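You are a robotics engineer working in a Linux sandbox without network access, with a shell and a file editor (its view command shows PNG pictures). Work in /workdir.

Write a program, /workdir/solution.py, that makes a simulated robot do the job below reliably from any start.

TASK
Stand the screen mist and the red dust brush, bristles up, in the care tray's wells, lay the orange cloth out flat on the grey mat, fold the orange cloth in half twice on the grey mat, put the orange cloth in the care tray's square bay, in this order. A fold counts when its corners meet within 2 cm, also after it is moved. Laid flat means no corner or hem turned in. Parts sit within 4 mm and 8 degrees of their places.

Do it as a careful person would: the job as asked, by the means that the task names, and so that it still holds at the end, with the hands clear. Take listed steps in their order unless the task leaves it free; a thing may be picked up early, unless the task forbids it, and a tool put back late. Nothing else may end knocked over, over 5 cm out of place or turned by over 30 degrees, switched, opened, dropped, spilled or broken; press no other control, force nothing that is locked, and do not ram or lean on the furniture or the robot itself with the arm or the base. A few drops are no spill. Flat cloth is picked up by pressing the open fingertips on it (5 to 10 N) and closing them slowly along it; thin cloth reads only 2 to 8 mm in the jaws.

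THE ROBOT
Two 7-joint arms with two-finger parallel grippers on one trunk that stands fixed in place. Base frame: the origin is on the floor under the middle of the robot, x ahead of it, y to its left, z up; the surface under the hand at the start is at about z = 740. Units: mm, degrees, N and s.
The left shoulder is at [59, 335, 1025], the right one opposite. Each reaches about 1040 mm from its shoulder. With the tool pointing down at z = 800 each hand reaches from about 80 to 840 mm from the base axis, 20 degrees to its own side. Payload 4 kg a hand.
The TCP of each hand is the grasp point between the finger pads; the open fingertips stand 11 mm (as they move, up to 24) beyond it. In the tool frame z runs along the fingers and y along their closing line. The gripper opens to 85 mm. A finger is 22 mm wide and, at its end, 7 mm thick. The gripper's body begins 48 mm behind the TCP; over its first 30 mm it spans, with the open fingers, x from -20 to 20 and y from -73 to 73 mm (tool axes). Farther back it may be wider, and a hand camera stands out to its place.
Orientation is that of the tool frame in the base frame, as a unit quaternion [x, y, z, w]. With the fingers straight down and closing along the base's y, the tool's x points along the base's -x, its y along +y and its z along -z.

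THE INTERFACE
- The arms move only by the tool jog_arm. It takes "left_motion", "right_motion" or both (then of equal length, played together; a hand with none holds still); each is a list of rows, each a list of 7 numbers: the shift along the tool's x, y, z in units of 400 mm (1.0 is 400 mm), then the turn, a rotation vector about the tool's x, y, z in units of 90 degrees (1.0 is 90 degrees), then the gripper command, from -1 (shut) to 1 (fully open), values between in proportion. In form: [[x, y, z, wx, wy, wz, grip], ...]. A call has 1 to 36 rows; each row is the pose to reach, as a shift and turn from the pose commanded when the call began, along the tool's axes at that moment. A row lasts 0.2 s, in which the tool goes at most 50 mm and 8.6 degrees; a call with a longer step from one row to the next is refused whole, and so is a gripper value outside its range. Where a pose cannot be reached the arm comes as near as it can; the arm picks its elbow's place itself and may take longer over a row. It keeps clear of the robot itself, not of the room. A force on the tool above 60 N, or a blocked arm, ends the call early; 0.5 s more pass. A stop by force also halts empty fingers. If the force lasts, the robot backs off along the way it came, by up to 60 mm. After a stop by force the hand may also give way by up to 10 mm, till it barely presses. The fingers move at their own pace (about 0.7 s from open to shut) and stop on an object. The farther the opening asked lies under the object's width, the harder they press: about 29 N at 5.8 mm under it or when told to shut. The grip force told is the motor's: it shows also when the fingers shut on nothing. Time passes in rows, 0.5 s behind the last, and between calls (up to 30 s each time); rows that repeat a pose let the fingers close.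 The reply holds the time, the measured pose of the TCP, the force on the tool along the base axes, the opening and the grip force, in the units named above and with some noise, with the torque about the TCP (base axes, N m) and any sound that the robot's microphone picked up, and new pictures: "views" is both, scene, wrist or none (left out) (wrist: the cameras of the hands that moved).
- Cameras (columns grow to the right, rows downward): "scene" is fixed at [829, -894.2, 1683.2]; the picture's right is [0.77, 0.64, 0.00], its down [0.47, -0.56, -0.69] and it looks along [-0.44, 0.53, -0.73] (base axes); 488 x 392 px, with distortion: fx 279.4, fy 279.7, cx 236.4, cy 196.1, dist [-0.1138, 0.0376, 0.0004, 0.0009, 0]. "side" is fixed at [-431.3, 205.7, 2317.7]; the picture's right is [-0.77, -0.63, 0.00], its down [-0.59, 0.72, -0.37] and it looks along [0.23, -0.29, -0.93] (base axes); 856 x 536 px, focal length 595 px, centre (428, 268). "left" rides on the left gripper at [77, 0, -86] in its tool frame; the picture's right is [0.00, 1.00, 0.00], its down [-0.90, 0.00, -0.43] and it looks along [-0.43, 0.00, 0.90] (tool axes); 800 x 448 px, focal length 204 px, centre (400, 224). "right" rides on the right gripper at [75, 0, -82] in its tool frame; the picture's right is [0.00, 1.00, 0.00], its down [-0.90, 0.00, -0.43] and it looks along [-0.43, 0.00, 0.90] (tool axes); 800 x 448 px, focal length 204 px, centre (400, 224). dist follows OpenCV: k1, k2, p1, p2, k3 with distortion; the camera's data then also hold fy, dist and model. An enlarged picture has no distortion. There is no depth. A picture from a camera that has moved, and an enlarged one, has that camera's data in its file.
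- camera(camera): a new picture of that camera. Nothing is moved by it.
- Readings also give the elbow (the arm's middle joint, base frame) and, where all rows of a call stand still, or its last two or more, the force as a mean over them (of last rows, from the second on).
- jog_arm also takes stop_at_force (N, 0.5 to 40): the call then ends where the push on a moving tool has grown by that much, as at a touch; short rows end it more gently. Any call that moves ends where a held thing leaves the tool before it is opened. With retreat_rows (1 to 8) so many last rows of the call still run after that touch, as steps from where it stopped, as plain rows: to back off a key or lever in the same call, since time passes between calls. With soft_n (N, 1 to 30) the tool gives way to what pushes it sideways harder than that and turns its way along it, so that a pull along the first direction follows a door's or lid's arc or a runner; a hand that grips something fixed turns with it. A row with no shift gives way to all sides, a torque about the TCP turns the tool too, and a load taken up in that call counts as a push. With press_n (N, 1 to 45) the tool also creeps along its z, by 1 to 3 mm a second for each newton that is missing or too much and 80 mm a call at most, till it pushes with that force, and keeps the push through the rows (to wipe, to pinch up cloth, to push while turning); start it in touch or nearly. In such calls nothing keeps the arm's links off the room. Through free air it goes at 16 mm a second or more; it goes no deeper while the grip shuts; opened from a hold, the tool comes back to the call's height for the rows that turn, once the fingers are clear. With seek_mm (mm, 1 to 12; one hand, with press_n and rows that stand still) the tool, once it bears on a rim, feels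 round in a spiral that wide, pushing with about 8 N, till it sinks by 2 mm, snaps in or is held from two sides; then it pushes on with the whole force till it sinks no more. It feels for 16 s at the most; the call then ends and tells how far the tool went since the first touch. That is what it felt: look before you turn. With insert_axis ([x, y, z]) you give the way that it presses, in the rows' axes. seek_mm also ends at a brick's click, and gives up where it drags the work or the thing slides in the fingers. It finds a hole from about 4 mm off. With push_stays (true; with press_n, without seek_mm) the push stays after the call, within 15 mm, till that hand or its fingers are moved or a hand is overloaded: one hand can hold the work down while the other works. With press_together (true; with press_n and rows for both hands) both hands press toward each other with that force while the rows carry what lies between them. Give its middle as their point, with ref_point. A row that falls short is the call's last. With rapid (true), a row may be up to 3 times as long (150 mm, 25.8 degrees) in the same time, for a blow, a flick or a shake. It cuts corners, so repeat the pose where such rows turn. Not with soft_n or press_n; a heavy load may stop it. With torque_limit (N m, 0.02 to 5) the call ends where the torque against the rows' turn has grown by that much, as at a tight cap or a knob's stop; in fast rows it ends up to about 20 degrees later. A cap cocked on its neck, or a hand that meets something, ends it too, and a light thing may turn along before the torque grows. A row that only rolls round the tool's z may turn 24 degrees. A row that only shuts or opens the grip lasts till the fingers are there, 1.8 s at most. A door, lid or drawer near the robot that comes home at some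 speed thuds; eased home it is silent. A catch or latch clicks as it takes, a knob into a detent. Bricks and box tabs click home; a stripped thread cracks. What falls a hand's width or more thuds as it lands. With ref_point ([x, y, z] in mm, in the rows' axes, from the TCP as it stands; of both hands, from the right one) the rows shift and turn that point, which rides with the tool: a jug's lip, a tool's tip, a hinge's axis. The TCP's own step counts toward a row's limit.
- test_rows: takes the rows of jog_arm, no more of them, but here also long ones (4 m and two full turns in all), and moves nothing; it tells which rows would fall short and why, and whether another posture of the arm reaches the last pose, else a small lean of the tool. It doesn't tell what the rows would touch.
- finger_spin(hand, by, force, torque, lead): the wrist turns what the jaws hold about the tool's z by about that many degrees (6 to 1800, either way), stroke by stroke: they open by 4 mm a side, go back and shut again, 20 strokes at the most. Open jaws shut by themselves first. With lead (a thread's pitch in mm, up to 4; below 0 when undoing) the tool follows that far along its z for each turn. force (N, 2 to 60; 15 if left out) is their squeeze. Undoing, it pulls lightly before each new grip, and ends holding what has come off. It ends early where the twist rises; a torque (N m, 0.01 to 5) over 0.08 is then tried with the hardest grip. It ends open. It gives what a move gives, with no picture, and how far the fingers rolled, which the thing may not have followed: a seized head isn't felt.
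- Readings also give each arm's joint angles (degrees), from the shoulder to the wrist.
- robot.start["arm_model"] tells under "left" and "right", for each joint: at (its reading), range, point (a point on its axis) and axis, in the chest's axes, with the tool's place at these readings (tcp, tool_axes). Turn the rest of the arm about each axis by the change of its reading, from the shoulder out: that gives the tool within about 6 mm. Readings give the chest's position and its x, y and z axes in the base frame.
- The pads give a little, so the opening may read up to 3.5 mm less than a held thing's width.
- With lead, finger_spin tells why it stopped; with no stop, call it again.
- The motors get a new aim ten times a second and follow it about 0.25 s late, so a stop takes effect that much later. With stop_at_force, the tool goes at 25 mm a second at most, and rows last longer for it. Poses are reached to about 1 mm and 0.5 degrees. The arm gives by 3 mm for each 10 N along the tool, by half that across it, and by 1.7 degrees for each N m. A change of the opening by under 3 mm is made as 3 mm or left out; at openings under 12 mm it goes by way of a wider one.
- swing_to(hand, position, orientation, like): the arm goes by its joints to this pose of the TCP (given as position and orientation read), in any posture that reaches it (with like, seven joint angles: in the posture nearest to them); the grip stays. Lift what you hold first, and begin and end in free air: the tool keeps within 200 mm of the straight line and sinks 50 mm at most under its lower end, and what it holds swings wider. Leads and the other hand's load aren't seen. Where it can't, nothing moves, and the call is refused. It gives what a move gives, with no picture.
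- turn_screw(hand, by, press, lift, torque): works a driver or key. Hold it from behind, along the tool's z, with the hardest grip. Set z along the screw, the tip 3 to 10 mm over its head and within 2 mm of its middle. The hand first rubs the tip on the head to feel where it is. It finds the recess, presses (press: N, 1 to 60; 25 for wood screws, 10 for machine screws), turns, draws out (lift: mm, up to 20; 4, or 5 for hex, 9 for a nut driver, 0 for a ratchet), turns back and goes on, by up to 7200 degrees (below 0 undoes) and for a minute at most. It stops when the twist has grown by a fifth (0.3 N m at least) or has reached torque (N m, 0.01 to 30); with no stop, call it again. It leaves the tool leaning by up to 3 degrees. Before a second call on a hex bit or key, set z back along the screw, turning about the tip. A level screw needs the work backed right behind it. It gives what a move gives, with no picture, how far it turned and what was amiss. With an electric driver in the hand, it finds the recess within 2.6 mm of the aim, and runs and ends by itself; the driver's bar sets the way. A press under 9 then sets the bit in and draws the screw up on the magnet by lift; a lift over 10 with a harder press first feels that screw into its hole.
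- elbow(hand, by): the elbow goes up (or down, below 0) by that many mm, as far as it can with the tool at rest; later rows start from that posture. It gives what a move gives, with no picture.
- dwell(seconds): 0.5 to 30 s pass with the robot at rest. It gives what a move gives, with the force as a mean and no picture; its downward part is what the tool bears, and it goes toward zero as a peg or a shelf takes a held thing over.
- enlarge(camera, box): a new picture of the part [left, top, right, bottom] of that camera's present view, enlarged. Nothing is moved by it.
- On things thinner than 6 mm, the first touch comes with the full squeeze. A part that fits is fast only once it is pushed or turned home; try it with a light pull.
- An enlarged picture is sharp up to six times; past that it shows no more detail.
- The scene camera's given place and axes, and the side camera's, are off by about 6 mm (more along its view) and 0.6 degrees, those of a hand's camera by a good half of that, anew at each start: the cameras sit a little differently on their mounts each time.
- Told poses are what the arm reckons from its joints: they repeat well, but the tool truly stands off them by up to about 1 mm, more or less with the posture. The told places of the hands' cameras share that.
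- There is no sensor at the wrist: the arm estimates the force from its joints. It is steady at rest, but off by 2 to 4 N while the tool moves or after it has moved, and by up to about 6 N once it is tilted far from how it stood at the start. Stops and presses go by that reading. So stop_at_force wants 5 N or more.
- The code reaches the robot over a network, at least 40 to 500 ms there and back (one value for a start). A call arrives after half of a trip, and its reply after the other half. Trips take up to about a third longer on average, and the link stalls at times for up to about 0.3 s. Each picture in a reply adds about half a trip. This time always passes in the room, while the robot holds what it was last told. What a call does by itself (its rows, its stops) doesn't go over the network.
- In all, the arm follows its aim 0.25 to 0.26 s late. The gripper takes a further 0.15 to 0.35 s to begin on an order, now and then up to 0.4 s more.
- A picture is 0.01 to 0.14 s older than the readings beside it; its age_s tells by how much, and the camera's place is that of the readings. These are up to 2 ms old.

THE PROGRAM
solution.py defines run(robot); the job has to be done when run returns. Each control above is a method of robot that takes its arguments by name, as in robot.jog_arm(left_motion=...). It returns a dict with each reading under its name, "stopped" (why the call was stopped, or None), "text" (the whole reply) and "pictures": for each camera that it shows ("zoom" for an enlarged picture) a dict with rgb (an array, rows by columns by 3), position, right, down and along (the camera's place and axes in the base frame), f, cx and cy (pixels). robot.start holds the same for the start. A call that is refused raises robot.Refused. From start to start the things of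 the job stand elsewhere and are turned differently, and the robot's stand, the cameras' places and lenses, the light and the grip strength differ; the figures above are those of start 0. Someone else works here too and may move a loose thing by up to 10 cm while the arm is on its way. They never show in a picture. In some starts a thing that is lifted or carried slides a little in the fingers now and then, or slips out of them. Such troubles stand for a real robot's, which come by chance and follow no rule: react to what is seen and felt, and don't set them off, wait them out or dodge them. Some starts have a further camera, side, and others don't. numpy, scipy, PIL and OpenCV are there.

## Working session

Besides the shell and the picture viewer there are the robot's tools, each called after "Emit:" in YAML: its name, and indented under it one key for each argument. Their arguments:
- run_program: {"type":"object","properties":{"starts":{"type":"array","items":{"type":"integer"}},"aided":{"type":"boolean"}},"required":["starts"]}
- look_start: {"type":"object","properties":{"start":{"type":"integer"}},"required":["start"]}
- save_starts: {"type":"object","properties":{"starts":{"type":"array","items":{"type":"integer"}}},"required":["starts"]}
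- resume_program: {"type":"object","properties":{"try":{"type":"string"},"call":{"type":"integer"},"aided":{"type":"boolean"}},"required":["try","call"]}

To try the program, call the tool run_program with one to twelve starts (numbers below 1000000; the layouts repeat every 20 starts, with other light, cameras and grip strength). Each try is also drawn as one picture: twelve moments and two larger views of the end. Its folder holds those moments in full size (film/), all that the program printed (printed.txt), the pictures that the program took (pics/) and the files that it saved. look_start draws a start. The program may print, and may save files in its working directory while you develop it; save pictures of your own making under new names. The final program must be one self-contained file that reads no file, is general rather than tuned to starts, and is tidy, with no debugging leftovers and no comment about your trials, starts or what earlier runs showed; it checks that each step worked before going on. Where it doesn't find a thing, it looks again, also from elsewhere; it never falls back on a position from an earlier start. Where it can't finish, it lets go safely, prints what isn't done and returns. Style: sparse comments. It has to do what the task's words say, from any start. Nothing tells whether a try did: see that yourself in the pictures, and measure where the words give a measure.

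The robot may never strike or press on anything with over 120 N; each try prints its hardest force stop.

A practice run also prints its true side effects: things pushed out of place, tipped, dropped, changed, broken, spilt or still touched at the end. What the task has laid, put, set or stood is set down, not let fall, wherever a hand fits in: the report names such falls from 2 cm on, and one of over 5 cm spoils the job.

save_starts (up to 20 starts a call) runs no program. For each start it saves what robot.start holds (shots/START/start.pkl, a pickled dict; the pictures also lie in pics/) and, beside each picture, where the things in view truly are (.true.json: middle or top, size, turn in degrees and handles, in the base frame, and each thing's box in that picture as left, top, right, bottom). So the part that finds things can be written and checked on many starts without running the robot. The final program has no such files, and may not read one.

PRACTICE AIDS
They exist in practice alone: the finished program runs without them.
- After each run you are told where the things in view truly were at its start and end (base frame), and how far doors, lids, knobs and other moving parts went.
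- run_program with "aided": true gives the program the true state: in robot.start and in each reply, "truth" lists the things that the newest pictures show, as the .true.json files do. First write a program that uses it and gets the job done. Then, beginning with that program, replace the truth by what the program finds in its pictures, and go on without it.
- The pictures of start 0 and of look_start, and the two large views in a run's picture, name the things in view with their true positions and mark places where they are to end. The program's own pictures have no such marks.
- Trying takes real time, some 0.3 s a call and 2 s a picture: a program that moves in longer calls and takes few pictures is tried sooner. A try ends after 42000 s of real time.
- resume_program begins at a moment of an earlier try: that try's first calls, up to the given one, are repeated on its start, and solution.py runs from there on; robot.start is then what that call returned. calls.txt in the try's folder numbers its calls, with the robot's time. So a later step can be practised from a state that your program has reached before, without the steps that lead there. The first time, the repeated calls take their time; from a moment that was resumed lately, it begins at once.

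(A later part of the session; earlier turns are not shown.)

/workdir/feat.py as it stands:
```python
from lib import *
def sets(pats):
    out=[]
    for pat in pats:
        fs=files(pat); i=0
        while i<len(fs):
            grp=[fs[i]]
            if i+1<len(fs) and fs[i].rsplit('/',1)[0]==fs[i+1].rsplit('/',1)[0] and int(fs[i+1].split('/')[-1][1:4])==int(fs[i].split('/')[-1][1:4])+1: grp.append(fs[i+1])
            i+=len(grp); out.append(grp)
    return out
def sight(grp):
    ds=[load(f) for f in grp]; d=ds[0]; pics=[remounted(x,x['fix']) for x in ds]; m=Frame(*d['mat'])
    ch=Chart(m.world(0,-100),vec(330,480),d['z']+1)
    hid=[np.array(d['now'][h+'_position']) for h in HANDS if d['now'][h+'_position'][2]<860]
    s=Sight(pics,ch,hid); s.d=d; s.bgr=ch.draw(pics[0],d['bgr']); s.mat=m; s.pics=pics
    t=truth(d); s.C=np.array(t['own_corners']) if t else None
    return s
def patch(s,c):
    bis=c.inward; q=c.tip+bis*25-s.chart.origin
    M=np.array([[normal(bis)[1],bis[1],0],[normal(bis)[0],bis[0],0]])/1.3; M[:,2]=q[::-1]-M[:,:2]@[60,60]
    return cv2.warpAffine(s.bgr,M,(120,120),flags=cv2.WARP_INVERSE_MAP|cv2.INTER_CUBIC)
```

```bash
cd /workdir; cat src/cloth.py
```

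```text
class Pinch:
    """The fingers start span apart along out; the outer one does its share of gathering the cloth."""

    def __init__(self, middle, out, span, share=0.5, tilt=None):
        self.start, self.out, self.span, self.share = np.array(middle[:2], float), unit(out), span, share
        self.end, self.tilt = self.middle(0), tilt

    @classmethod
    def at_hem(cls, outer, inward, span):
        """The outer fingertip stands on outer, and the inner one stays where it is."""
        return cls(outer + unit(inward) * (span / 2 + 3.5), -inward, span, 1.0)

    @classmethod
    def at_corner(cls, corner, span):
        return [cls.at_hem(corner.tip + corner.inward * 7, corner.inward, span)] + [
            cls.at_hem(corner.tip + corner.legs[leg] * 3 + corner.legs[1 - leg] * 9, corner.legs[leg], span) for leg in (0, 1)]

    @classmethod
    def at_side(cls, sight, corner, other, span):
        """Best closed along the side that leads off from the line to the other hand: then no cloth overhangs the fingers."""
        inward = unit(other - corner.tip)
        down = normal(inward) * np.sign(normal(inward) @ (sight.line.mean(0) - corner.tip))
        leg = corner.legs[1 - corner.leg_to(other)[0]]
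        way = toward(heading(down) + np.clip(wrap(heading(leg) - heading(down)), -45, 45))
        steps = np.arange(-25.0, 120)
        for inset in (10, 16, 22, 28):
            line = corner.tip + unit(inward - way * (inward @ way)) * inset + steps[:, None] * way
            covered = np.flatnonzero(sight.covers(line))
            if len(covered) > span + 12:
                return [cls.at_hem(line[covered[0]] + way * 5, way, span)] + cls.at_corner(corner, span)[:1]
        return cls.at_corner(corner, span)

    def middle(self, opening):
        return self.start - self.out * (self.span - opening) * (self.share - 0.5)

    def footprint(self):
        return self.start + np.linspace(-0.55, 0.4, 20)[:, None] * self.span * self.out


class Hands(Placer):
    """Pinches, carries and lets go of cloth."""

    def __init__(self, robot):
        super().__init__(robot)
        self.grips = {}

    def aim(self, h, pinch):
        """Gives the pinch a tilt for this hand; tells whether the hand reaches it and stays clear of the tray."""
        away = heading(pinch.start - self.arms[h].shoulder[:2])
        pinch.tilt = self.level_tilt(h, [pinch.start, pinch.end], away + wrap(heading(pinch.out) + 90 - away, 180))
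        jaws = pinch.start + np.array([[-1], [1]]) * pinch.out * (pinch.span / 2 + 18)
        return pinch.tilt is not None and self.tray.outside(jaws).min() > 16

    def best_pinch(self, h, sight, pinches):
        """The cost and the pinch on the smoothest cloth that the hand reaches well; earlier ones are preferred."""
        costs = [(min(sight.roughness(k.footprint()), 4) / 2 + k.tilt[1] / 20 + 0.8 * (i > 0), k)
                 for i, k in enumerate(pinches) if self.aim(h, k)]
        return min(costs, key=lambda item: item[0], default=(np.inf, None))

    def clash(self, pinches):
        """Whether the two hands or their cameras would come too near to each other."""
        if len(pinches) < 2:
            return False
        left, right = (at(pinches[h].end, 0) + turn_of(pinches[h].tilt).apply([[0, 0, -110], [77, 0, -110], [0, 0, -300]])
                       for h in HANDS)
        return (np.linalg.norm(left[:, None] - right, axis=2) < np.array([[150, 100, 0], [100, 75, 0], [0, 0, 170]])).any()

    def grips_now(self):
        return {h: Pinch(self.tip(h), k.out, k.span, tilt=self.tilt(h)) for h, k in self.grips.items()}

    def touch_down(self, places, tilts, openings, clear=90):
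        """Brings the parted fingertips down to just over the places."""
        def pose(h, height):
            return at(places[h], self.z + height) - to_tip(tilts[h], openings[h]), tilts[h], openings[h]

        def over(h):
            p = pose(h, clear)[0]
            return p, self.lean_to_reach(h, p, tilts[h], spare=5), openings[h]

        if (self.run({h: [over(h), pose(h, 50)] for h in places})
                and self.run({h: [pose(h, 18), pose(h, 4)] for h in places}, step=25)):
            return True
        self.rise(places)
        return False

    def pinch(self, pinches, press=9, tidy=True):
        """Presses the open fingertips on the cloth and closes them along it; tells whether all hands hold it."""
        if not self.touch_down({h: k.start for h, k in pinches.items()}, {h: k.tilt for h, k in pinches.items()},
                               {h: k.span for h, k in pinches.items()}):
            return False
        self.run({h: [(None,)] for h in pinches}, hold=4, press_n=press)
        return self.gather(pinches, press, tidy)

    def gather(self, pinches, press=9, tidy=True):
        for _ in range(5):
            wide = {h: min(self.width(h), k.span) for h, k in pinches.items()}
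            shares = np.linspace(1, 0, int(max(wide.values()) / 6) + 2)[1:]
            if self.run({h: [(self.pos(h) + at(k.middle(w) - k.middle(wide[h]), 0), None, w) for w in shares * wide[h]]
                         for h, k in pinches.items()}, hold=3, press_n=press):
                break
        for h, k in pinches.items():
            self.grips[h] = k
        self.run({h: [(self.pos(h) + UP * 20,)] for h in pinches}, step=10, hold=1)
        if all(self.holds(h) for h in pinches):
            return True
        self.unpinch(pinches) if tidy else self.let_go(pinches)
        return False

    def holds(self, h):
        return self.width(h) > 0.6

    def tip(self, h):
        return self.pos(h) + to_tip(self.tilt(h))

    def tip_pose(self, h, u, v, height, yaw, pitch=0.0):
        """The pose that has the shut fingertips over this place of the mat."""
        tip = at(self.mat.world(u, v), self.z + height)
        tilt = self.reachable(h, tip + UP * 24, yaw, pitch)
        return tip - to_tip(tilt), tilt

    def lifted(self, h, height):
        tip = at(self.tip(h), self.z + height)
        tilt = self.lean_to_reach(h, tip + UP * 24, self.tilt(h))
        return tip - to_tip(tilt), tilt

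    def carry(self, paths, step=40, hold=0):
        self.run(paths, step=step, hold=hold)
        if not all(self.holds(h) and norm(self.pos(h) - path[-1][0]) < 20 for h, path in paths.items()):
            raise Slipped

    def unpinch(self, hands, pull=0.0):
        """Presses the pleat down and draws it open again, as the pinch in reverse."""
        self.run({h: [(self.pos(h) - UP * (self.tip(h)[2] - self.z - 3),)] for h in hands}, step=10)
        self.run({h: [(None,)] for h in hands}, hold=3, press_n=5)
        paths = {}
        for h in hands:
            k = self.grips.pop(h)
            out = at(toward(heading(k.out) + self.tilt(h)[0] - k.tilt[0]), 0)
            paths[h] = [(self.pos(h) + out * w * (k.share - 0.5), None, w) for w in np.linspace(0, k.span + 5, 10)[1:]]
            paths[h] += [(paths[h][-1][0] + out * s,) for s in np.arange(6, pull + 1, 6)]
        self.run(paths, hold=1, press_n=5)
        self.run({h: [(self.pos(h) + UP * 30,)] for h in hands}, step=15)

    def let_go(self, hands):
        """Opens the hands where they are, low over the bench, and lifts them off."""
        self.run({h: [(None, None, 50)] for h in hands}, hold=3)
        self.rise(hands)
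        for h in hands:
            self.grips.pop(h, None)

    def recover(self):
        """After a slip, trails what still hangs from the hands onto the mat and lets go."""
        held = [h for h in self.grips if self.holds(h)]
        free = [h for h in HANDS if h not in held]
        if free:
            self.rise(free, 200)
            self.run({h: [(*self.rest_pose(h), 85)] for h in free})
        if held:
            paths = {}
            for h in held:
                u, v = self.mat.local(self.tip(h))
                drop = self.tip(h)[2] - self.z
                u = np.clip(u + np.sign(-u) * drop * 0.7, -120, 100) if len(held) > 1 else np.clip(u, -100, 60)
                v = np.clip(v + (len(held) == 1) * SIDE[h] * drop * 0.7, -220, 160)
                paths[h] = [self.tip_pose(h, u, v, 14, self.tilt(h)[0])]
            self.run(paths, step=32)
            self.let_go(held)
        self.grips = {}

    def look(self):
        """Shows the cloth to the cameras of the hands that are free."""
        hands = [h for h in HANDS if h not in self.grips]
        paths = {}
        for h in hands:
            p = at(self.mat.world(-90, 165 * SIDE[h] - (25 if len(hands) > 1 else 105 * SIDE[h])), self.z + 320)
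            low = at(self.pos(h), max(self.pos(h)[2], self.z + 130))
            paths[h] = [(low, self.lean_to_reach(h, low, self.tilt(h))), (p, self.reachable(h, p, self.mat.angle, 8), 85)]
        self.run(paths, hold=1)
        area = lift_to(Frame(self.mat.world(-15, -90), self.mat.angle, (225, 340)).corners(), self.z)
        chart = Chart(self.mat.world(0, -90), vec(300, 440), self.z + 1)
        return Sight([self.picture(h, area) for h in hands], chart, [self.tip(h) for h in self.grips])


class Cloth(Hands):
    """Lays the cloth out flat."""

    def stretch(self, most=390):
        """Draws the hands apart until the cloth between them is taut, and tells how far apart that is."""
        across = self.tip("left") - self.tip("right")
        more = unit(across) * max(most - norm(across), 6) / 2
        self.run({h: [(self.pos(h) + SIDE[h] * more,)] for h in HANDS}, step=2, stop_at_force=5)
        if not all(self.holds(h) for h in HANDS):
            raise Slipped
        return norm(self.tip("left") - self.tip("right"))

    def lay_away(self):
        """Lifts the cloth between both hands and lays it down away from the robot; tells where they then hold it."""
        across = self.tip("left")[:2] - self.tip("right")[:2]
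        turn = wrap(self.mat.angle + 90 - heading(across))
        yaws = {h: np.clip(self.tilt(h)[0] + turn, -100, 100) for h in HANDS}

        def poses(width, *places):
            shift = min(0.0, 150 - width / 2)
            return {h: [self.tip_pose(h, u, shift + SIDE[h] * width / 2, z, yaws[h]) for u, z in places] for h in HANDS}

        high = poses(max(norm(across), 190), (-90, 315), (-150, 315))
        self.carry({h: [self.lifted(h, 170)] + high[h] for h in HANDS}, hold=1)
        width = self.stretch() - 8
        hang = 265 if width < 300 else 215
        end = np.clip(750 - self.mat.middle[0], hang - 180, 115)
        self.carry(poses(width, (end - hang, hang), (end - 50, 50), (end, 14)), step=32)
        return [self.tip(h)[:2] for h in HANDS]

    def pinch_best(self, h, sight, options, misses):
        """Options are costs with the pinches that could serve; after some misses the second best gets its turn."""
        ranked = [(cost + more, pinch) for cost, pinches in options for more, pinch in [self.best_pinch(h, sight, pinches)]]
        ranked = [pinch for cost, pinch in sorted(ranked, key=lambda item: item[0])
                  if cost < np.inf and not self.clash({**self.grips_now(), h: pinch})]
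        return bool(ranked) and self.pinch({h: ranked[min(misses // 2 % 2, len(ranked) - 1)]}, tidy=False)

    def turn_over(self):
        """Lays the held cloth down. If it lies doubled, the right hand changes to a free corner and it is laid down again."""
        spent = self.lay_away()
        self.let_go(["right"])
        for misses in range(2):
            sight = self.look()
            if any(cost < 3.5 and not (a.near(spent) or b.near(spent)) for cost, a, b in sight.pairs(spent)):
                break
            options = [(sight.side_cost(c.tip, spent[0]) + c.cost / 2, Pinch.at_side(sight, c, spent[0], SPANS[misses]))
                       for c in sight.corners if not c.near(spent)]
            if self.pinch_best("right", sight, options, misses):
                spent = self.lay_away()
                break
        self.let_go(list(self.grips))
        return spent

    def trail(self):
        """Hangs the cloth from the right hand and trails it across the mat."""
        lane, yaw = np.clip(600 - self.mat.middle[0], -100, -40), np.clip(self.tilt("right")[0], -45, 60)
        path = [self.lifted("right", 200)] + [self.tip_pose("right", lane, v, z, yaw) for v, z in ((0, 420), (110, 410))]
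        self.carry({"right": path}, hold=2)
        self.carry({"right": [self.tip_pose("right", lane, v, z, yaw)
                              for v, z in ((70, 350), (-175, 80), (-245, 18), (-270, 9))]}, step=32)

    def open_up(self, sight, misses):
        """From a heap to a cloth that has hung from both hands; tells where they let go, None after a miss."""
        def ends(sight, anchor, scale, misses):
            return [(c.cost - norm(c.tip - anchor) / scale, Pinch.at_corner(c, SPANS[misses % 3])) for c in sight.corners]

        aside = at(self.mat.world(-120, 400), self.z + 360)
        self.go("left", aside, self.reachable("left", aside, 0))
        if not self.pinch_best("right", sight, ends(sight, sight.line.mean(0), 60, misses), misses):
            return None
        self.trail()
        for misses in range(4):
            sight = self.look()
            if self.pinch_best("left", sight, ends(sight, self.tip("right")[:2], 35, misses), misses):
                return self.turn_over()
        self.let_go(["right"])
        return []

    def lay_flat(self, span):
        """Lifts the cloth by its near corners and lays it flat toward the robot."""
        hang = CLOTH - span - 8
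        end = self.centre() - CLOTH / 2 + span + 30
        yaws = {h: self.mat.angle + 90 * np.sign(self.tilt(h)[0]) for h in HANDS}

        def poses(width, *places):
            return {h: [self.tip_pose(h, u, SIDE[h] * width / 2, z, yaws[h]) for u, z in places] for h in HANDS}

        high = poses(norm(self.tip("left") - self.tip("right")), (-60, hang + 55))
        self.carry({h: [self.lifted(h, 110)] + high[h] for h in HANDS})
        width = self.stretch() - 8
        self.carry(poses(width, (end + hang + 70, hang + 35)), hold=2)
        self.carry(poses(width, (end + hang + 45, hang - 5), (end + 40, 55), (end - 12, 34), (end - 4, 14), (end, 3)), step=28)
        self.unpinch(HANDS, 12)

    def turn_out(self, sight, spent, misses):
        """Lays the cloth out by two of its corners; tells where it was left untidy, None after a miss."""
        span, ranked = SPANS[misses % 3], []
        for cost, left, right in sight.pairs(spent)[:5]:
            best = {h: self.best_pinch(h, sight, Pinch.at_side(sight, c, other.tip, span))
                    for h, c, other in (("left", left, right), ("right", right, left))}
            cost += sum(more for more, _ in best.values()) / 2
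            if cost < np.inf and not self.clash({h: k for h, (_, k) in best.items()}):
                ranked.append((cost, free_hem(left, right), {h: k for h, (_, k) in best.items()}))
        if not ranked:
            return self.open_up(sight, misses)
        _, free, pinches = sorted(ranked, key=lambda item: item[0])[min(misses // 2 % 2, len(ranked) - 1)]
        if not self.pinch(pinches, tidy=False):
            return None
        if free and all(k.out @ self.mat.axes[0] < -0.5 for k in pinches.values()):
            self.lay_flat(span)
            return []
        return self.turn_over()

    def tug(self, sight, end, pull):
        """Draws the corners of the near (-1) or far (1) hem apart and away from the cloth's middle."""
        square = sight.box(self.mat.angle)[0]
        out = square.axes[0] * end
        tips = {h: sight.tip_toward(out + square.axes[1] * SIDE[h]) for h in HANDS}
        across, slack = unit(tips["left"] - tips["right"]), np.clip(CLOTH - norm(tips["left"] - tips["right"]), 0, 50)
        starts = {h: tips[h] - out * 11 - across * SIDE[h] * 20 for h in HANDS}
        moves = {h: out * pull + across * SIDE[h] * (slack / 2 + 1) for h in HANDS}
        tilts = {h: self.level_tilt(h, [starts[h], starts[h] + moves[h]], square.angle) for h in HANDS}
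        if all(tilt is not None for tilt in tilts.values()) and self.touch_down(starts, tilts, dict.fromkeys(HANDS, 20), 60):
            self.run({h: [(None,)] * 4 + [(self.pos(h) + at(moves[h], 0),)] for h in HANDS}, step=5, press_n=6)
            self.run({h: [(self.pos(h) + UP * 45,)] for h in HANDS}, step=25)

    def smooth(self, sight):
        """Draws the rucks out by the near corners, then by the far ones, and so brings the cloth to its place."""
        for end, beyond in ((-1, 12), (1, 0)):
            square = sight.box(self.mat.angle)[0]
            hem = end * self.mat.local(square.middle)[0] + square.half[0]
            self.tug(sight, end, np.clip(end * self.centre() + CLOTH / 2 + beyond - hem, CLOTH - 2 * square.half[0] + 8, 70))
            sight = self.look()
        return sight

    def centre(self):
        """Where along the mat the cloth's middle is to lie: nearer to the robot on a far mat."""
        return float(np.clip(650 - self.mat.middle[0], -24, 0))

    def flat(self, sight):
        """Whether the cloth lies on the mat at its full size, with no corner or hem turned in."""
        square, gap = sight.box(self.mat.angle)
        return (square.half.min() > CLOTH / 2 - 4.5 and gap < 10 and sight.area > 3.84 * square.half.prod()
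                and self.mat.outside(sight.line).max() < 0 and abs(square.angle - self.mat.angle) < 15)

    def spread(self):
        """Works on the cloth until it lies flat, and tells the square that it covers."""
        misses, spent = 0, []
        for _ in range(ROUNDS):
            sight = self.look()
            for _ in range(2):
                square, gap = sight.box(self.mat.angle)
                if (self.flat(sight) or spent or sight.open < 0.76 or gap > 60 or square.half.min() < 120
                        or abs(square.angle - self.mat.angle) > 15):
                    break
                before, sight = sight, self.smooth(sight)
                if sight.open < before.open + 0.015:
                    break
            if self.flat(sight):
                return sight.box(self.mat.angle)[0]
            try:
                done = self.turn_out(sight, spent, misses) if sight.open > 0.3 else self.open_up(sight, misses)
            except Slipped:
                self.recover()
                done = []
            misses, spent = (misses + 1, spent) if done is None else (0, done)
        raise GiveUp("the cloth does not lie flat")
```

```bash
cd /workdir; cat src/shape.py src/dev.py src/blog.py src/exp22.py src/guard.py mkresume.py lib.py
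```

```text
def normal(v):
    return np.stack([-v[..., 1], v[..., 0]], -1)


def angle_from(u, v):
    """Counterclockwise, from 0 to 360."""
    return np.degrees(np.arctan2((normal(u) * v).sum(-1), (u * v).sum(-1))) % 360


def line_through(points):
    """Middle and direction of the line through the points, from first to last, and their largest miss."""
    middle = points.mean(0)
    way = np.linalg.svd(points - middle, full_matrices=False)[2][0]
    way *= np.sign(way @ (points[-1] - points[0]))
    return middle, way, float(np.abs((points - middle) @ normal(way)).max())


def crossing(p, u, q, v):
    return p + u * ((q - p) @ normal(v)) / (u @ normal(v))


class Corner:
    """A point of the outline with its two legs; doubt stays under 1 for a corner of the cloth that lies flat and free."""

    def __init__(self, sight, index):
        legs = [line_through(sight.walk(index, way, 5, 28)) for way in (1, -1)]
        self.legs = [leg[1] for leg in legs]
        self.inward = unit(self.legs[0] + self.legs[1])
        angle = float(angle_from(*self.legs))
        self.tip = crossing(*legs[0][:2], *legs[1][:2]) if 50 < angle < 130 else sight.line[index]
        grid = np.array([(a, b) for a in range(4, 27, 2) for b in range(4, 27, 2) if a + b < 36])
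        blunt = np.linalg.norm(sight.line - self.tip, axis=1).min()
        self.doubt = norm([(angle - 90) / 12, blunt / 8, max(leg[2] for leg in legs) / 4,
                           sight.roughness(self.tip + grid @ np.array(self.legs))])
        self.cost = min(self.doubt, 3)

    def near(self, places):
        return int(any(norm(self.tip - p[:2]) < 90 for p in places))

    def leg_to(self, xy):
        """Which leg points toward xy, and by how many degrees it misses."""
        off = [abs(wrap(heading(xy[:2] - self.tip) - heading(leg))) for leg in self.legs]
        return int(np.argmin(off)), min(off)


class Sight:
    """The cloth as the pictures show it: its outline on the bench and its corners."""

    def __init__(self, pics, chart, hidden=()):
        self.chart = chart
        self.mask = largest(morph(np.all([chart.mask(pic, orange) for pic in pics], 0), cv2.MORPH_OPEN, 1))
        self.area = self.mask.sum() * chart.cell ** 2
        if self.area < 2000:
            raise GiveUp("the orange cloth was not found")
        self.open = self.area / CLOTH ** 2
        self.line = chart.outline(self.mask)
        self.shades = []
        for pic in pics:
            r, g, b = channels(chart.draw(pic), 1.3)
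            hue = (r - b) / (r + b + 8)
            self.shades.append((np.log(r + g + 8), hue - np.median(hue[self.mask])))
        bend = angle_from(np.roll(self.line, -20, 0) - self.line, np.roll(self.line, 20, 0) - self.line)
        peaks = np.flatnonzero((bend == ndimage.minimum_filter1d(bend, 31, mode="wrap")) & (bend < 155))
        self.corners = [corner for corner in (Corner(self, i) for i in peaks) if not corner.near(hidden)]

    def walk(self, index, way, first, last):
        return self.line[(index + way * np.arange(first, last)) % len(self.line)]

    def roughness(self, points):
        """How unevenly the cloth is shaded at the points, in the best of the pictures."""
        seen = [[self.chart.read(image, points) for image in shade] for shade in self.shades]
        return min(norm([light.std() / 0.09, hue.std() / 0.04, hue.mean() / 0.15]) for light, hue in seen)

    def covers(self, points):
        return self.chart.read(self.mask, points) > 0.5

    def side_cost(self, p, q):
        """How unlike a side of the cloth the line from p to q is."""
        off = (self.line - p) @ normal(unit(q - p))
        return abs(norm(q - p) - 290) / 45 + min(off.max(), -off.min()) / 25 if 170 < norm(q - p) < 335 else np.inf

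    def pairs(self, spent):
        """Corners that may be neighbours, with a cost for each two; the one on the robot's left comes first."""
        found = [(self.side_cost(a.tip, b.tip) + (a.cost + b.cost) / 2 + (0, 0.7, 4)[a.near(spent) + b.near(spent)], a, b)
                 for a in self.corners for b in self.corners if a.tip[1] - b.tip[1] > 90]
        return sorted((item for item in found if item[0] < 9), key=lambda item: item[0])

    def tip_toward(self, way):
        return self.line[np.argmax(self.line @ way)]

    def box(self, near):
        """The rectangle round the cloth, and how far the cloth falls short of its worst corner."""
        frame = Frame.around(self.line, near)
        return frame, max(np.linalg.norm(self.line - p, axis=1).min() for p in frame.corners())


def free_hem(a, b):
    """Whether both corners lie free, a side's length apart, and face each other."""
    return (max(a.doubt, b.doubt) < 1.4 and 235 < norm(a.tip - b.tip) < 320
            and max(a.leg_to(b.tip)[1], b.leg_to(a.tip)[1]) < 27 and a.leg_to(b.tip)[0] != b.leg_to(a.tip)[0])

import time as _time, pickle as _pickle
T0=_time.time()
def log(*a):
    with open('log.txt','a') as f: f.write(' '.join(str(x) for x in a)+'\n')
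print=log
def thing(g,name='orange cloth'):
    for t in g.now.get('truth') or []:
        if t['name'] == name:
            return t
def ints(v): return np.round(np.array(v,float)).astype(int).tolist()
_N=[0]; WHAT=['orange cloth']
_call=Rig.call
def _logged(self,name,**kw):
    import sys
    f=sys._getframe(1); st=[]
    while f and len(st)<8:
        st.append(f.f_code.co_name); f=f.f_back
    st=[s for s in st if s not in('run','go','picture','raw_picture','<listcomp>','<dictcomp>','<module>','_run_code','_run_module_as_main','wrapped')] or ['run']
    try:
        r=_call(self,name,**kw)
    except self.robot.Refused as e:
        log('   REFUSED',name,'/'.join(st[:2]),e); raise
    _N[0]+=1
    s=f"#{_N[0]} {r.get('time_s')}s/{_time.time()-T0:.0f} {name[:4]} {'<'.join(st[:2])}"
    if name not in('camera','enlarge'):
        for h in HANDS:
            if h+'_motion' in kw or kw.get('hand')==h:
                s+=f" | {h[0]} {ints(self.pos(h))} {ints(self.tilt(h))} w{self.width(h)} F{ints(self.force(h))}"
                if 'press_n' in kw and h+'_ft_torque' in self.now: s+=' T%.2f r%.1f'%(self.rot(h).inv().apply(self.now[h+'_ft_torque'])[0],self.tilt(h)[2])
    t=thing(self,WHAT[0])
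    if t and 'own_corners' not in t: s+=f" I{ints(t['centre'])} t{t['tilt']}"
    elif t and (name!='jog_arm' or getattr(self,'mat',None) is not None): s+=f" C{ints(t['own_corners'])} {t['lies_open']}"
    if r.get('stopped'): s+=' STOP '+r['stopped'][:70]
    for l in r.get('text','').split('\n'):
        if 'reach' in l or 'sound' in l or 'heard' in l: s+=' !! '+l[:150]
    log(s.replace(', ',','))
    for c,pic in (r.get('pictures') or {}).items():
        h=kw.get('camera',c)
        d=dict(pic); d['rgb']=cv2.imencode('.png',pic['rgb'][:,:,::-1])[1]; d['hand']=h
        d['fix']=getattr(self,'fixes',{}).get(h); d['z']=getattr(self,'z',740)
        m=getattr(self,'mat',None); d['mat']=None if m is None else (m.middle,m.angle,m.half)
        d['now']={k:v for k,v in self.now.items() if k not in('pictures','text')}
        _pickle.dump(d,open(f"k{_N[0]:03d}_{st[0]}_{h[0]}.pkl",'wb'))
    return r
Rig.call=_logged

_LP=[[496.5, 220.5, 982.7], [423.0, 181.3, 1081.8], [492.5, 230.8, 1057.7], [421.0, 185.7, 1076.3], [485.5, 396.7, 1055.6], [537.0, 272.3, 976.4], [422.7, 181.4, 1084.9], [482.7, 249.8, 1027.5], [474.1, 265.2, 1056.4], [541.6, 315.7, 978.0], [489.2, 355.9, 1081.4], [511.3, 363.3, 1003.5], [493.0, 328.9, 1016.8], [483.8, 247.8, 1065.2], [469.6, 272.5, 1011.9], [501.0, 319.5, 1053.9], [517.4, 165.9, 1002.7], [485.1, 245.6, 1035.5], [482.4, 250.6, 1047.6], [525.1, 509.6, 1039.6]]
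def start_index(robot):
    return int(np.argmin(np.linalg.norm(np.array(_LP)-np.array(robot.start['left_position']),axis=1)))

def _wrap(cls,name,before=None):
    f=getattr(cls,name)
    def wrapped(self,*a,**k):
        if before: before(self,*a,**k)
        r=f(self,*a,**k); log('>>',name,r if isinstance(r,(bool,type(None))) else round(r,2) if isinstance(r,float) else '')
        return r
    setattr(cls,name,wrapped)
def _pb(self,pinches,**k):
    for h,p in pinches.items(): log('   PINCH',h,'start',ints(p.start),'out',int(heading(p.out)),'span',p.span,'share',p.share,'tilt',ints(p.tilt))
_wrap(Hands,'pinch',_pb)
for n in('lay_flat','turn_over','open_up','lay_away','trail','smooth','stretch'): _wrap(Cloth,n)
for n in('fold_once','fold_again','stow','left_behind'): _wrap(Folder,n)
_wrap(Hands,'recover'); _wrap(Folder,'fetch'); _wrap(Cloth,'spread')
_look=Hands.look
CAP=[1e9]
def _lk(self):
    if self.now["time_s"]>CAP[0]: raise GiveUp('cap')
    s=_look(self); t=thing(self); sq,gap=s.box(self.mat.angle)
    log('OPEN %d/%d'%(100*s.open,100*t['lies_open'] if t else 0),'box',ints(self.mat.local(sq.middle)),int(sq.angle),np.round(sq.half,1).tolist(),'gap %.1f fill %.3f'%(gap,s.area/4/sq.half.prod()))
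    return s
Hands.look=_lk
def corners_now(g):
    t=thing(g); return np.array(t['own_corners']) if t else np.zeros((4,3))
def spread4(g):
    c=corners_now(g); return int(max(norm(a-b) for a in c for b in c))
def pairs2(g):
    c=corners_now(g); return min(([int(norm(c[a]-c[b])),int(norm(c[d]-c[e]))] for a,b,d,e in((0,1,2,3),(0,3,1,2))),key=max)
def top(g,bay):
    p=at(bay.middle-vec(60,0),g.z+260); g.go('left',p,g.reachable('left',p,0),85)
    g.picture('left',lift_to(Frame(bay.middle,0,(120,120)).corners(),g.z))
def WATCH(g): pass
def ticket():
    try:
        n=int(open('/workdir/tmp/counter').read()); open('/workdir/tmp/counter','w').write(str(n+1)); return n
    except Exception as e:
        log('NOCOUNTER',e); return 0
def close(g,h,p,r=45):
    g.picture(h,lift_to(Frame(p,0,(r,r)).corners(),g.z))
_see=Placer.see_tray
def _st(self):
    if self.now['time_s']>CAP[0]: raise GiveUp('cap')
    r=_see(self); log('TRAY',self.tray.middle.round(1),round(self.tray.angle,1)); return r
Placer.see_tray=_st

def run(robot):
    g=Folder(robot); g.survey(); CAP[0]=420
    g.go('right',*g.rest_pose('right'))
    try:
        WHAT[0]=MIST.name; g.stand_in_well(MIST,[BRUSH]); log('MIST DONE')
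        WHAT[0]=BRUSH.name; g.stand_in_well(BRUSH,[MIST]); log('BRUSH DONE')
        WHAT[0]='orange cloth'
        g.fold_and_stow(); log('ALL DONE')
    except GiveUp as e: log('GIVEUP',e)

_run=run
def run(robot):
    try: _run(robot)
    except Exception:
        import traceback; log('CRASH',traceback.format_exc())
"""usage: mkresume.py try:call ...  -> src/resume.py with what a resumed program lacks"""
import sys,pickle,base64,zlib,re,glob,numpy as np
out=[]
for a in sys.argv[1:]:
    t,c=a.split(':'); k=int(re.search(r'start(\d+)',t)[1])
    st=None
    for f in (f'runs/{t}/start.pkl',f'shots/{k}/start.pkl'):
        try: st=pickle.load(open(f,'rb')); break
        except FileNotFoundError: pass
    st={n:v for n,v in st.items() if n not in('text','truth')}
    st['pictures']={h:dict(st['pictures'][h],rgb=np.zeros((448,800,3),np.uint8)) for h in('left','right')}
    fixes={};mat=None;z=740
    for f in sorted(glob.glob(f'runs/{t}/k*.pkl')):
        d=pickle.load(open(f,'rb')); fixes[d['hand']]=d['fix']; mat=d['mat']; z=d['z']
    out.append(dict(name=a,start=st,fixes=fixes,mat=mat,z=z))
blob=base64.b64encode(zlib.compress(pickle.dumps(out))).decode()
open('src/resume.py','w').write(f'''
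import base64 as _b64, zlib as _zlib
_STATES=_pickle.loads(_zlib.decompress(_b64.b64decode("{blob}")))
def resumed(robot,cls):
    now=dict(robot.start)
    log('resume keys',[k for k in now])
    T={{t['name']:t for t in now.get('truth') or []}}
    def miss(s):
        d=norm(np.array(s['start']['chest position'])-now['chest position'])+100*norm(np.array(s['start']['chest axes'])-now['chest axes']) if 'chest position' in now else 0
        return d+(norm(np.array(T['grey mat']['top'][:2])-s['mat'][0]) if 'grey mat' in T else 0)
    s=min(_STATES,key=miss); log('resumed',s['name'])
    class Proxy:
        start=s['start']
        def __getattr__(self,n): return getattr(robot,n)
    g=cls(Proxy()); g.now.update(now); g.fixes=s['fixes']; g.mat=Frame(*s['mat']); g.z=s['z']; g.name=s['name']
    g.opening={{h:0.0 if g.width(h)<12 else min(85.0,g.width(h)) for h in HANDS}}
    return g
''')
import os
for _f in ['base','const','vis','shape','bench','rig','tray','items','cloth','fold']:
    _p=f'/workdir/src/{_f}.py'
    if os.path.exists(_p): exec(compile(open(_p).read(),_p,'exec'))
from kv import load,files,truth,label,marked
from mont import mont
import pickle,time,json,glob
```

```bash
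cd /workdir; cat kv.py tv.py mont.py; sed -n 1,200p runs/052_start61/log.txt | sed -n '/>> fold_once/,$p' | cut -c1-260 | head -70; ls shots | head -50; ls runs/052_start61 | head -80
```

```text
import pickle,glob,cv2,numpy as np,re,sys
from mont import mont
def load(f):
    d=pickle.load(open(f,'rb')); d['bgr']=cv2.imdecode(d['rgb'],1); d['rgb']=np.ascontiguousarray(d['bgr'][:,:,::-1]); d['file']=f; return d
def files(pat):
    return sorted(glob.glob('/workdir/runs/'+pat),key=lambda f:(int(re.search(r'runs/(\d+)',f)[1]),int(re.search(r'start(\d+)',f)[1]),f))
def proj(pic,P):
    d=np.asarray(P,float)-pic['position']
    return np.stack([pic['cx']+pic['f']*(d@pic['right'])/(d@pic['along']),pic['cy']+pic['f']*(d@pic['down'])/(d@pic['along'])],-1)
def truth(d,name='orange cloth'):
    for t in d['now'].get('truth') or []:
        if t['name']==name: return t
def marked(d):
    im=d['bgr'].copy(); t=truth(d)
    if t:
        for i,(u,v) in enumerate(proj(d,t['own_corners'])):
            if abs(u)<5000 and abs(v)<5000:
                cv2.circle(im,(int(u),int(v)),7,(255,255,0),1); cv2.putText(im,str(i),(int(u)+8,int(v)),0,0.6,(255,255,0),2)
    return im
def label(f): return re.search(r'start(\d+)',f)[1]+' '+f.split('/')[-1][1:-4]
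if __name__=='__main__':
    fs=[]
    for p in sys.argv[3:]: fs+=files(p)
    if len(sys.argv)>4: fs=sorted(fs,key=lambda f:(int(re.search(r'runs/(\d+)',f)[1]),int(re.search(r'start(\d+)',f)[1]),f))
    cv2.imwrite('/workdir/tmp/a.png',mont([marked(load(f)) for f in fs],int(sys.argv[1]),int(sys.argv[2]),[label(f) for f in fs]))
# top-down viewer of looks: python3 tv.py cols width 'glob'...
from feat import *
import sys
def top(grp,which=0):
    s=sight(grp); ch=s.chart
    im=ch.draw(s.pics[which if which<len(s.pics) else 0],load(grp[which if which<len(grp) else 0])['bgr']).copy()
    im=np.ascontiguousarray(im[::-1,::-1])
    H,W=im.shape[:2]
    def px(p): q=(np.array(p[:2])-ch.origin); return (int(W-1-q[1]),int(H-1-q[0]))
    for c in s.corners:
        if c.doubt<3:
            col=(0,255,0) if c.doubt<1.15 else (0,0,255)
            cv2.circle(im,px(c.tip),5,col,2); cv2.putText(im,'%.1f'%c.doubt,tuple(np.add(px(c.tip),(6,-6)).tolist()),0,0.8,col,2)
    if s.C is not None:
        for i,p in enumerate(s.C):
            cv2.drawMarker(im,px(p),(255,255,0),cv2.MARKER_CROSS,12,2); cv2.putText(im,str(i),tuple(np.add(px(p),(6,22)).tolist()),0,0.8,(255,255,0),2)
    return im[70:-70,170:-130],s
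if __name__=='__main__':
    gs=sets(sys.argv[3:]); ims=[];lab=[]
    for g in gs:
        try: im,s=top(g)
        except Exception as e: print(g,e); continue
        ims.append(im); lab.append(label(g[0]).split('_')[0]+('' if len(g)>1 else ' held'))
    cv2.imwrite('/workdir/tmp/a.png',mont(ims,int(sys.argv[1]),int(sys.argv[2]),lab))
import sys,cv2,numpy as np
def mont(ims,cols,w=None,labels=None):
    out=[]
    for i,im in enumerate(ims):
        if isinstance(im,str): im=cv2.imread(im)
        if w: im=cv2.resize(im,(w,int(im.shape[0]*w/im.shape[1])),interpolation=cv2.INTER_AREA if w<im.shape[1] else cv2.INTER_CUBIC)
        im=im.copy()
        if labels: cv2.putText(im,str(labels[i]),(4,16),cv2.FONT_HERSHEY_SIMPLEX,0.5,(0,255,255),1,cv2.LINE_AA)
        out.append(im)
    H=max(i.shape[0] for i in out);W=max(i.shape[1] for i in out)
    rows=(len(out)+cols-1)//cols
    M=np.zeros((rows*H,cols*W,3),np.uint8)
    for i,im in enumerate(out):
        M[(i//cols)*H:(i//cols)*H+im.shape[0],(i%cols)*W:(i%cols)*W+im.shape[1]]=im
    return M
if __name__=='__main__':
    import os
    cv2.imwrite(sys.argv[1],mont(sys.argv[4:],int(sys.argv[2]),int(sys.argv[3]),[os.path.basename(s)[:-4] for s in sys.argv[4:]]))
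>> fold_once True
#132 266.3s/1709 jog_ look<_lk | l [428,142,1062] [0,8,0] w85.1 F[0,0,0] | r [426,-188,1062] [0,8,0] w85.1 F[1,3,1] C[[667,-62,742],[370,-67,745],[367,-64,741],[666,-62,741]] 0.51
#133 Nones/1711 enla look<_lk C[[667,-62,742],[370,-67,745],[367,-64,741],[666,-62,741]] 0.51
#134 Nones/1713 enla look<_lk C[[667,-62,742],[370,-67,745],[367,-64,741],[666,-62,741]] 0.51
OPEN 48/51 box [-1, 4] 1 [149.9, 73.9] gap 5.9 fill 0.981
CHECK [ 1.9 -1.2] 5.9 pairs [1, 5] spread 300
#135 270.6s/1720 jog_ fold_again<fold_twice | l [513,147,940] [91,-14,0] w85.1 F[0,-1,-1] | r [522,-131,941] [-89,-20,0] w85.1 F[-1,1,1] C[[667,-62,742],[370,-67,745],[367,-64,741],[666,-62,741]] 0.51
#136 272.8s/1724 jog_ touch_down<bare_lower_layer | l [515,75,816] [92,-25,0] w46.2 F[0,-1,1] | r [519,-68,814] [-89,-6,0] w46.2 F[0,3,-1] C[[667,-62,742],[370,-67,745],[367,-64,741],[666,-62,741]] 0.51
#137 274.1s/1727 jog_ touch_down<bare_lower_layer | l [514,76,769] [92,-25,0] w46.2 F[0,0,1] | r [519,-67,767] [-88,-6,0] w46.2 F[0,0,0] C[[667,-62,742],[370,-67,745],[367,-64,741],[666,-62,741]] 0.51
#138 276.9s/1749 jog_ bare_lower_layer<fold_again | l [516,73,765] [92,-25,0] w46.2 F[-1,2,7] T-0.13 r0.1 | r [521,-55,763] [-88,-6,0] w46.2 F[0,-5,9] T-0.13 r0.2 C[[664,-62,742],[373,-66,746],[369,-64,741],[666,-62,741]] 0.51
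#139 279.0s/1775 jog_ bare_lower_layer<fold_again | l [516,68,765] [92,-14,0] w46.6 F[-2,3,8] T-0.13 r0.2 | r [521,-59,764] [-89,-20,0] w46.6 F[-1,-3,8] T0.01 r0.5 C[[664,-62,742],[373,-66,746],[369,-64,741],[666,-62,741]] 0.51
#140 288.3s/1915 jog_ gather<fold_again | l [516,67,766] [92,-14,0] w4.8 F[-2,1,9] T-0.20 r0.1 | r [520,-58,767] [-88,-20,0] w0.0 F[-3,-3,10] T0.07 r-0.1 C[[661,-50,742],[376,-55,744],[374,-56,741],[660,-52,742]] 0.48
#141 289.4s/1933 jog_ gather<fold_again | l [515,67,782] [92,-14,0] w1.9 F[1,-1,-1] | r [518,-57,782] [-88,-21,0] w0.0 F[0,1,1] C[[661,-47,743],[376,-53,744],[373,-54,741],[660,-50,742]] 0.48 STOP stopped in row 3 (right hand): the held thing left the tool; th
#142 290.5s/1951 jog_ unpinch<gather | l [515,66,771] [92,-14,0] w1.9 F[0,-1,4] | r [519,-57,770] [-88,-21,0] w0.0 F[-2,1,2] C[[661,-47,743],[376,-53,744],[373,-54,741],[660,-50,742]] 0.48
#143 292.1s/1972 jog_ unpinch<gather | l [515,66,770] [92,-14,0] w1.9 F[1,-1,4] T-0.11 r0.1 | r [519,-56,768] [-88,-21,0] w0.0 F[-2,0,5] T0.17 r-0.1 C[[661,-47,743],[376,-53,744],[373,-54,741],[660,-50,742]] 0.48
#144 300.8s/2080 jog_ unpinch<gather | l [515,66,764] [92,-14,0] w51.1 F[-1,0,5] T-0.21 r0.1 | r [518,-54,763] [-88,-20,0] w51.4 F[0,0,4] T-0.03 r-0.1 C[[667,-51,742],[376,-54,743],[373,-54,741],[662,-52,741]] 0.47
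#145 302.6s/2094 jog_ unpinch<gather | l [515,66,793] [92,-14,0] w51.1 F[0,-1,0] | r [518,-55,791] [-88,-20,0] w51.4 F[0,1,0] C[[667,-51,742],[375,-54,744],[373,-54,741],[662,-52,741]] 0.48
>> fold_again False
#146 306.4s/2101 jog_ look<_lk | l [427,143,1061] [0,8,0] w85.1 F[0,-2,-2] | r [428,-187,1061] [0,8,0] w85.1 F[1,-1,1] C[[667,-51,742],[375,-54,744],[373,-54,741],[662,-52,741]] 0.48
#147 Nones/2103 enla look<_lk C[[667,-51,742],[375,-54,744],[373,-54,741],[662,-52,741]] 0.48
#148 Nones/2105 enla look<_lk C[[667,-51,742],[375,-54,744],[373,-54,741],[662,-52,741]] 0.48
OPEN 45/48 box [3, 10] 0 [145.5, 76.9] gap 17.7 fill 0.892
CHECK [-6.9  4.9] 17.7 pairs [5, 3] spread 294
#149 310.6s/2115 jog_ fold_again<fold_twice | l [520,156,941] [90,-14,0] w85.1 F[-2,-1,1] | r [522,-125,941] [-90,-20,0] w85.1 F[0,0,1] C[[667,-51,742],[375,-54,744],[373,-54,741],[662,-52,741]] 0.48
#150 312.1s/2118 jog_ touch_down<bare_lower_layer | l [520,84,815] [90,-25,0] w46.2 F[-1,-2,2] | r [521,-64,813] [-90,-6,0] w46.2 F[0,0,1] C[[667,-51,742],[375,-54,744],[373,-54,741],[662,-52,741]] 0.48
#151 313.6s/2125 jog_ touch_down<bare_lower_layer | l [520,85,769] [90,-25,0] w45.9 F[-1,-1,2] | r [521,-66,767] [-90,-6,0] w46.2 F[0,1,1] C[[667,-51,742],[375,-54,744],[373,-54,741],[662,-52,741]] 0.48
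#152 316.7s/2156 jog_ bare_lower_layer<fold_again | l [521,82,764] [90,-25,-1] w46.6 F[-1,3,7] T-0.38 r-0.5 | r [522,-48,763] [-90,-6,0] w46.2 F[0,-4,6] T0.16 r0.1 C[[663,-54,742],[377,-53,744],[374,-54,741],[662,-53,741]] 0.46
0
1
10
11
12
13
14
15
16
17
18
19
2
3
4
5
6
7
8
9
calls.txt
film
film.png
k004_survey_l.pkl
k005_survey_r.pkl
k007_survey_l.pkl
k008_survey_r.pkl
k010_survey_l.pkl
k011_survey_r.pkl
k013_survey_l.pkl
k014_survey_r.pkl
k018_overview_l.pkl
k020_close_up_l.pkl
k023_pick_l.pkl
k027_insert_l.pkl
k034_close_up_l.pkl
k037_overview_l.pkl
k039_close_up_l.pkl
k042_pick_l.pkl
k046_insert_l.pkl
k053_close_up_l.pkl
k055_look_l.pkl
k056_look_r.pkl
k066_look_l.pkl
k078_look_r.pkl
k090_look_l.pkl
k091_look_r.pkl
k106_look_l.pkl
k107_look_r.pkl
k113_look_l.pkl
k114_look_r.pkl
k120_look_l.pkl
k121_look_r.pkl
k133_look_l.pkl
k134_look_r.pkl
k147_look_l.pkl
k148_look_r.pkl
k158_left_behind_r.pkl
k164_look_l.pkl
k165_look_r.pkl
k168_overview_l.pkl
k175_left_behind_l.pkl
k181_in_bay_l.pkl
log.txt
pics
printed.txt
solution.py
```

Emit:
save_starts:
  starts: [60,61,62,63,66,67,69,70,74]

```text
shots/60: start.pkl, pics/000_scene.true.json, pics/000_right.true.json, pics/000_left.true.json, pics/000_side.true.json
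shots/61: start.pkl, pics/000_scene.true.json, pics/000_right.true.json, pics/000_left.true.json, pics/000_side.true.json
shots/62: start.pkl, pics/000_scene.true.json, pics/000_right.true.json, pics/000_left.true.json, pics/000_side.true.json
shots/63: start.pkl, pics/000_scene.true.json, pics/000_right.true.json, pics/000_left.true.json, pics/000_side.true.json
shots/66: start.pkl, pics/000_scene.true.json, pics/000_right.true.json, pics/000_left.true.json, pics/000_side.true.json
shots/67: start.pkl, pics/000_scene.true.json, pics/000_right.true.json, pics/000_left.true.json, pics/000_side.true.json
shots/69: start.pkl, pics/000_scene.true.json, pics/000_right.true.json, pics/000_left.true.json, pics/000_side.true.json
shots/70: start.pkl, pics/000_scene.true.json, pics/000_right.true.json, pics/000_left.true.json, pics/000_side.true.json
shots/74: start.pkl, pics/000_scene.true.json, pics/000_right.true.json, pics/000_left.true.json, pics/000_side.true.json
```

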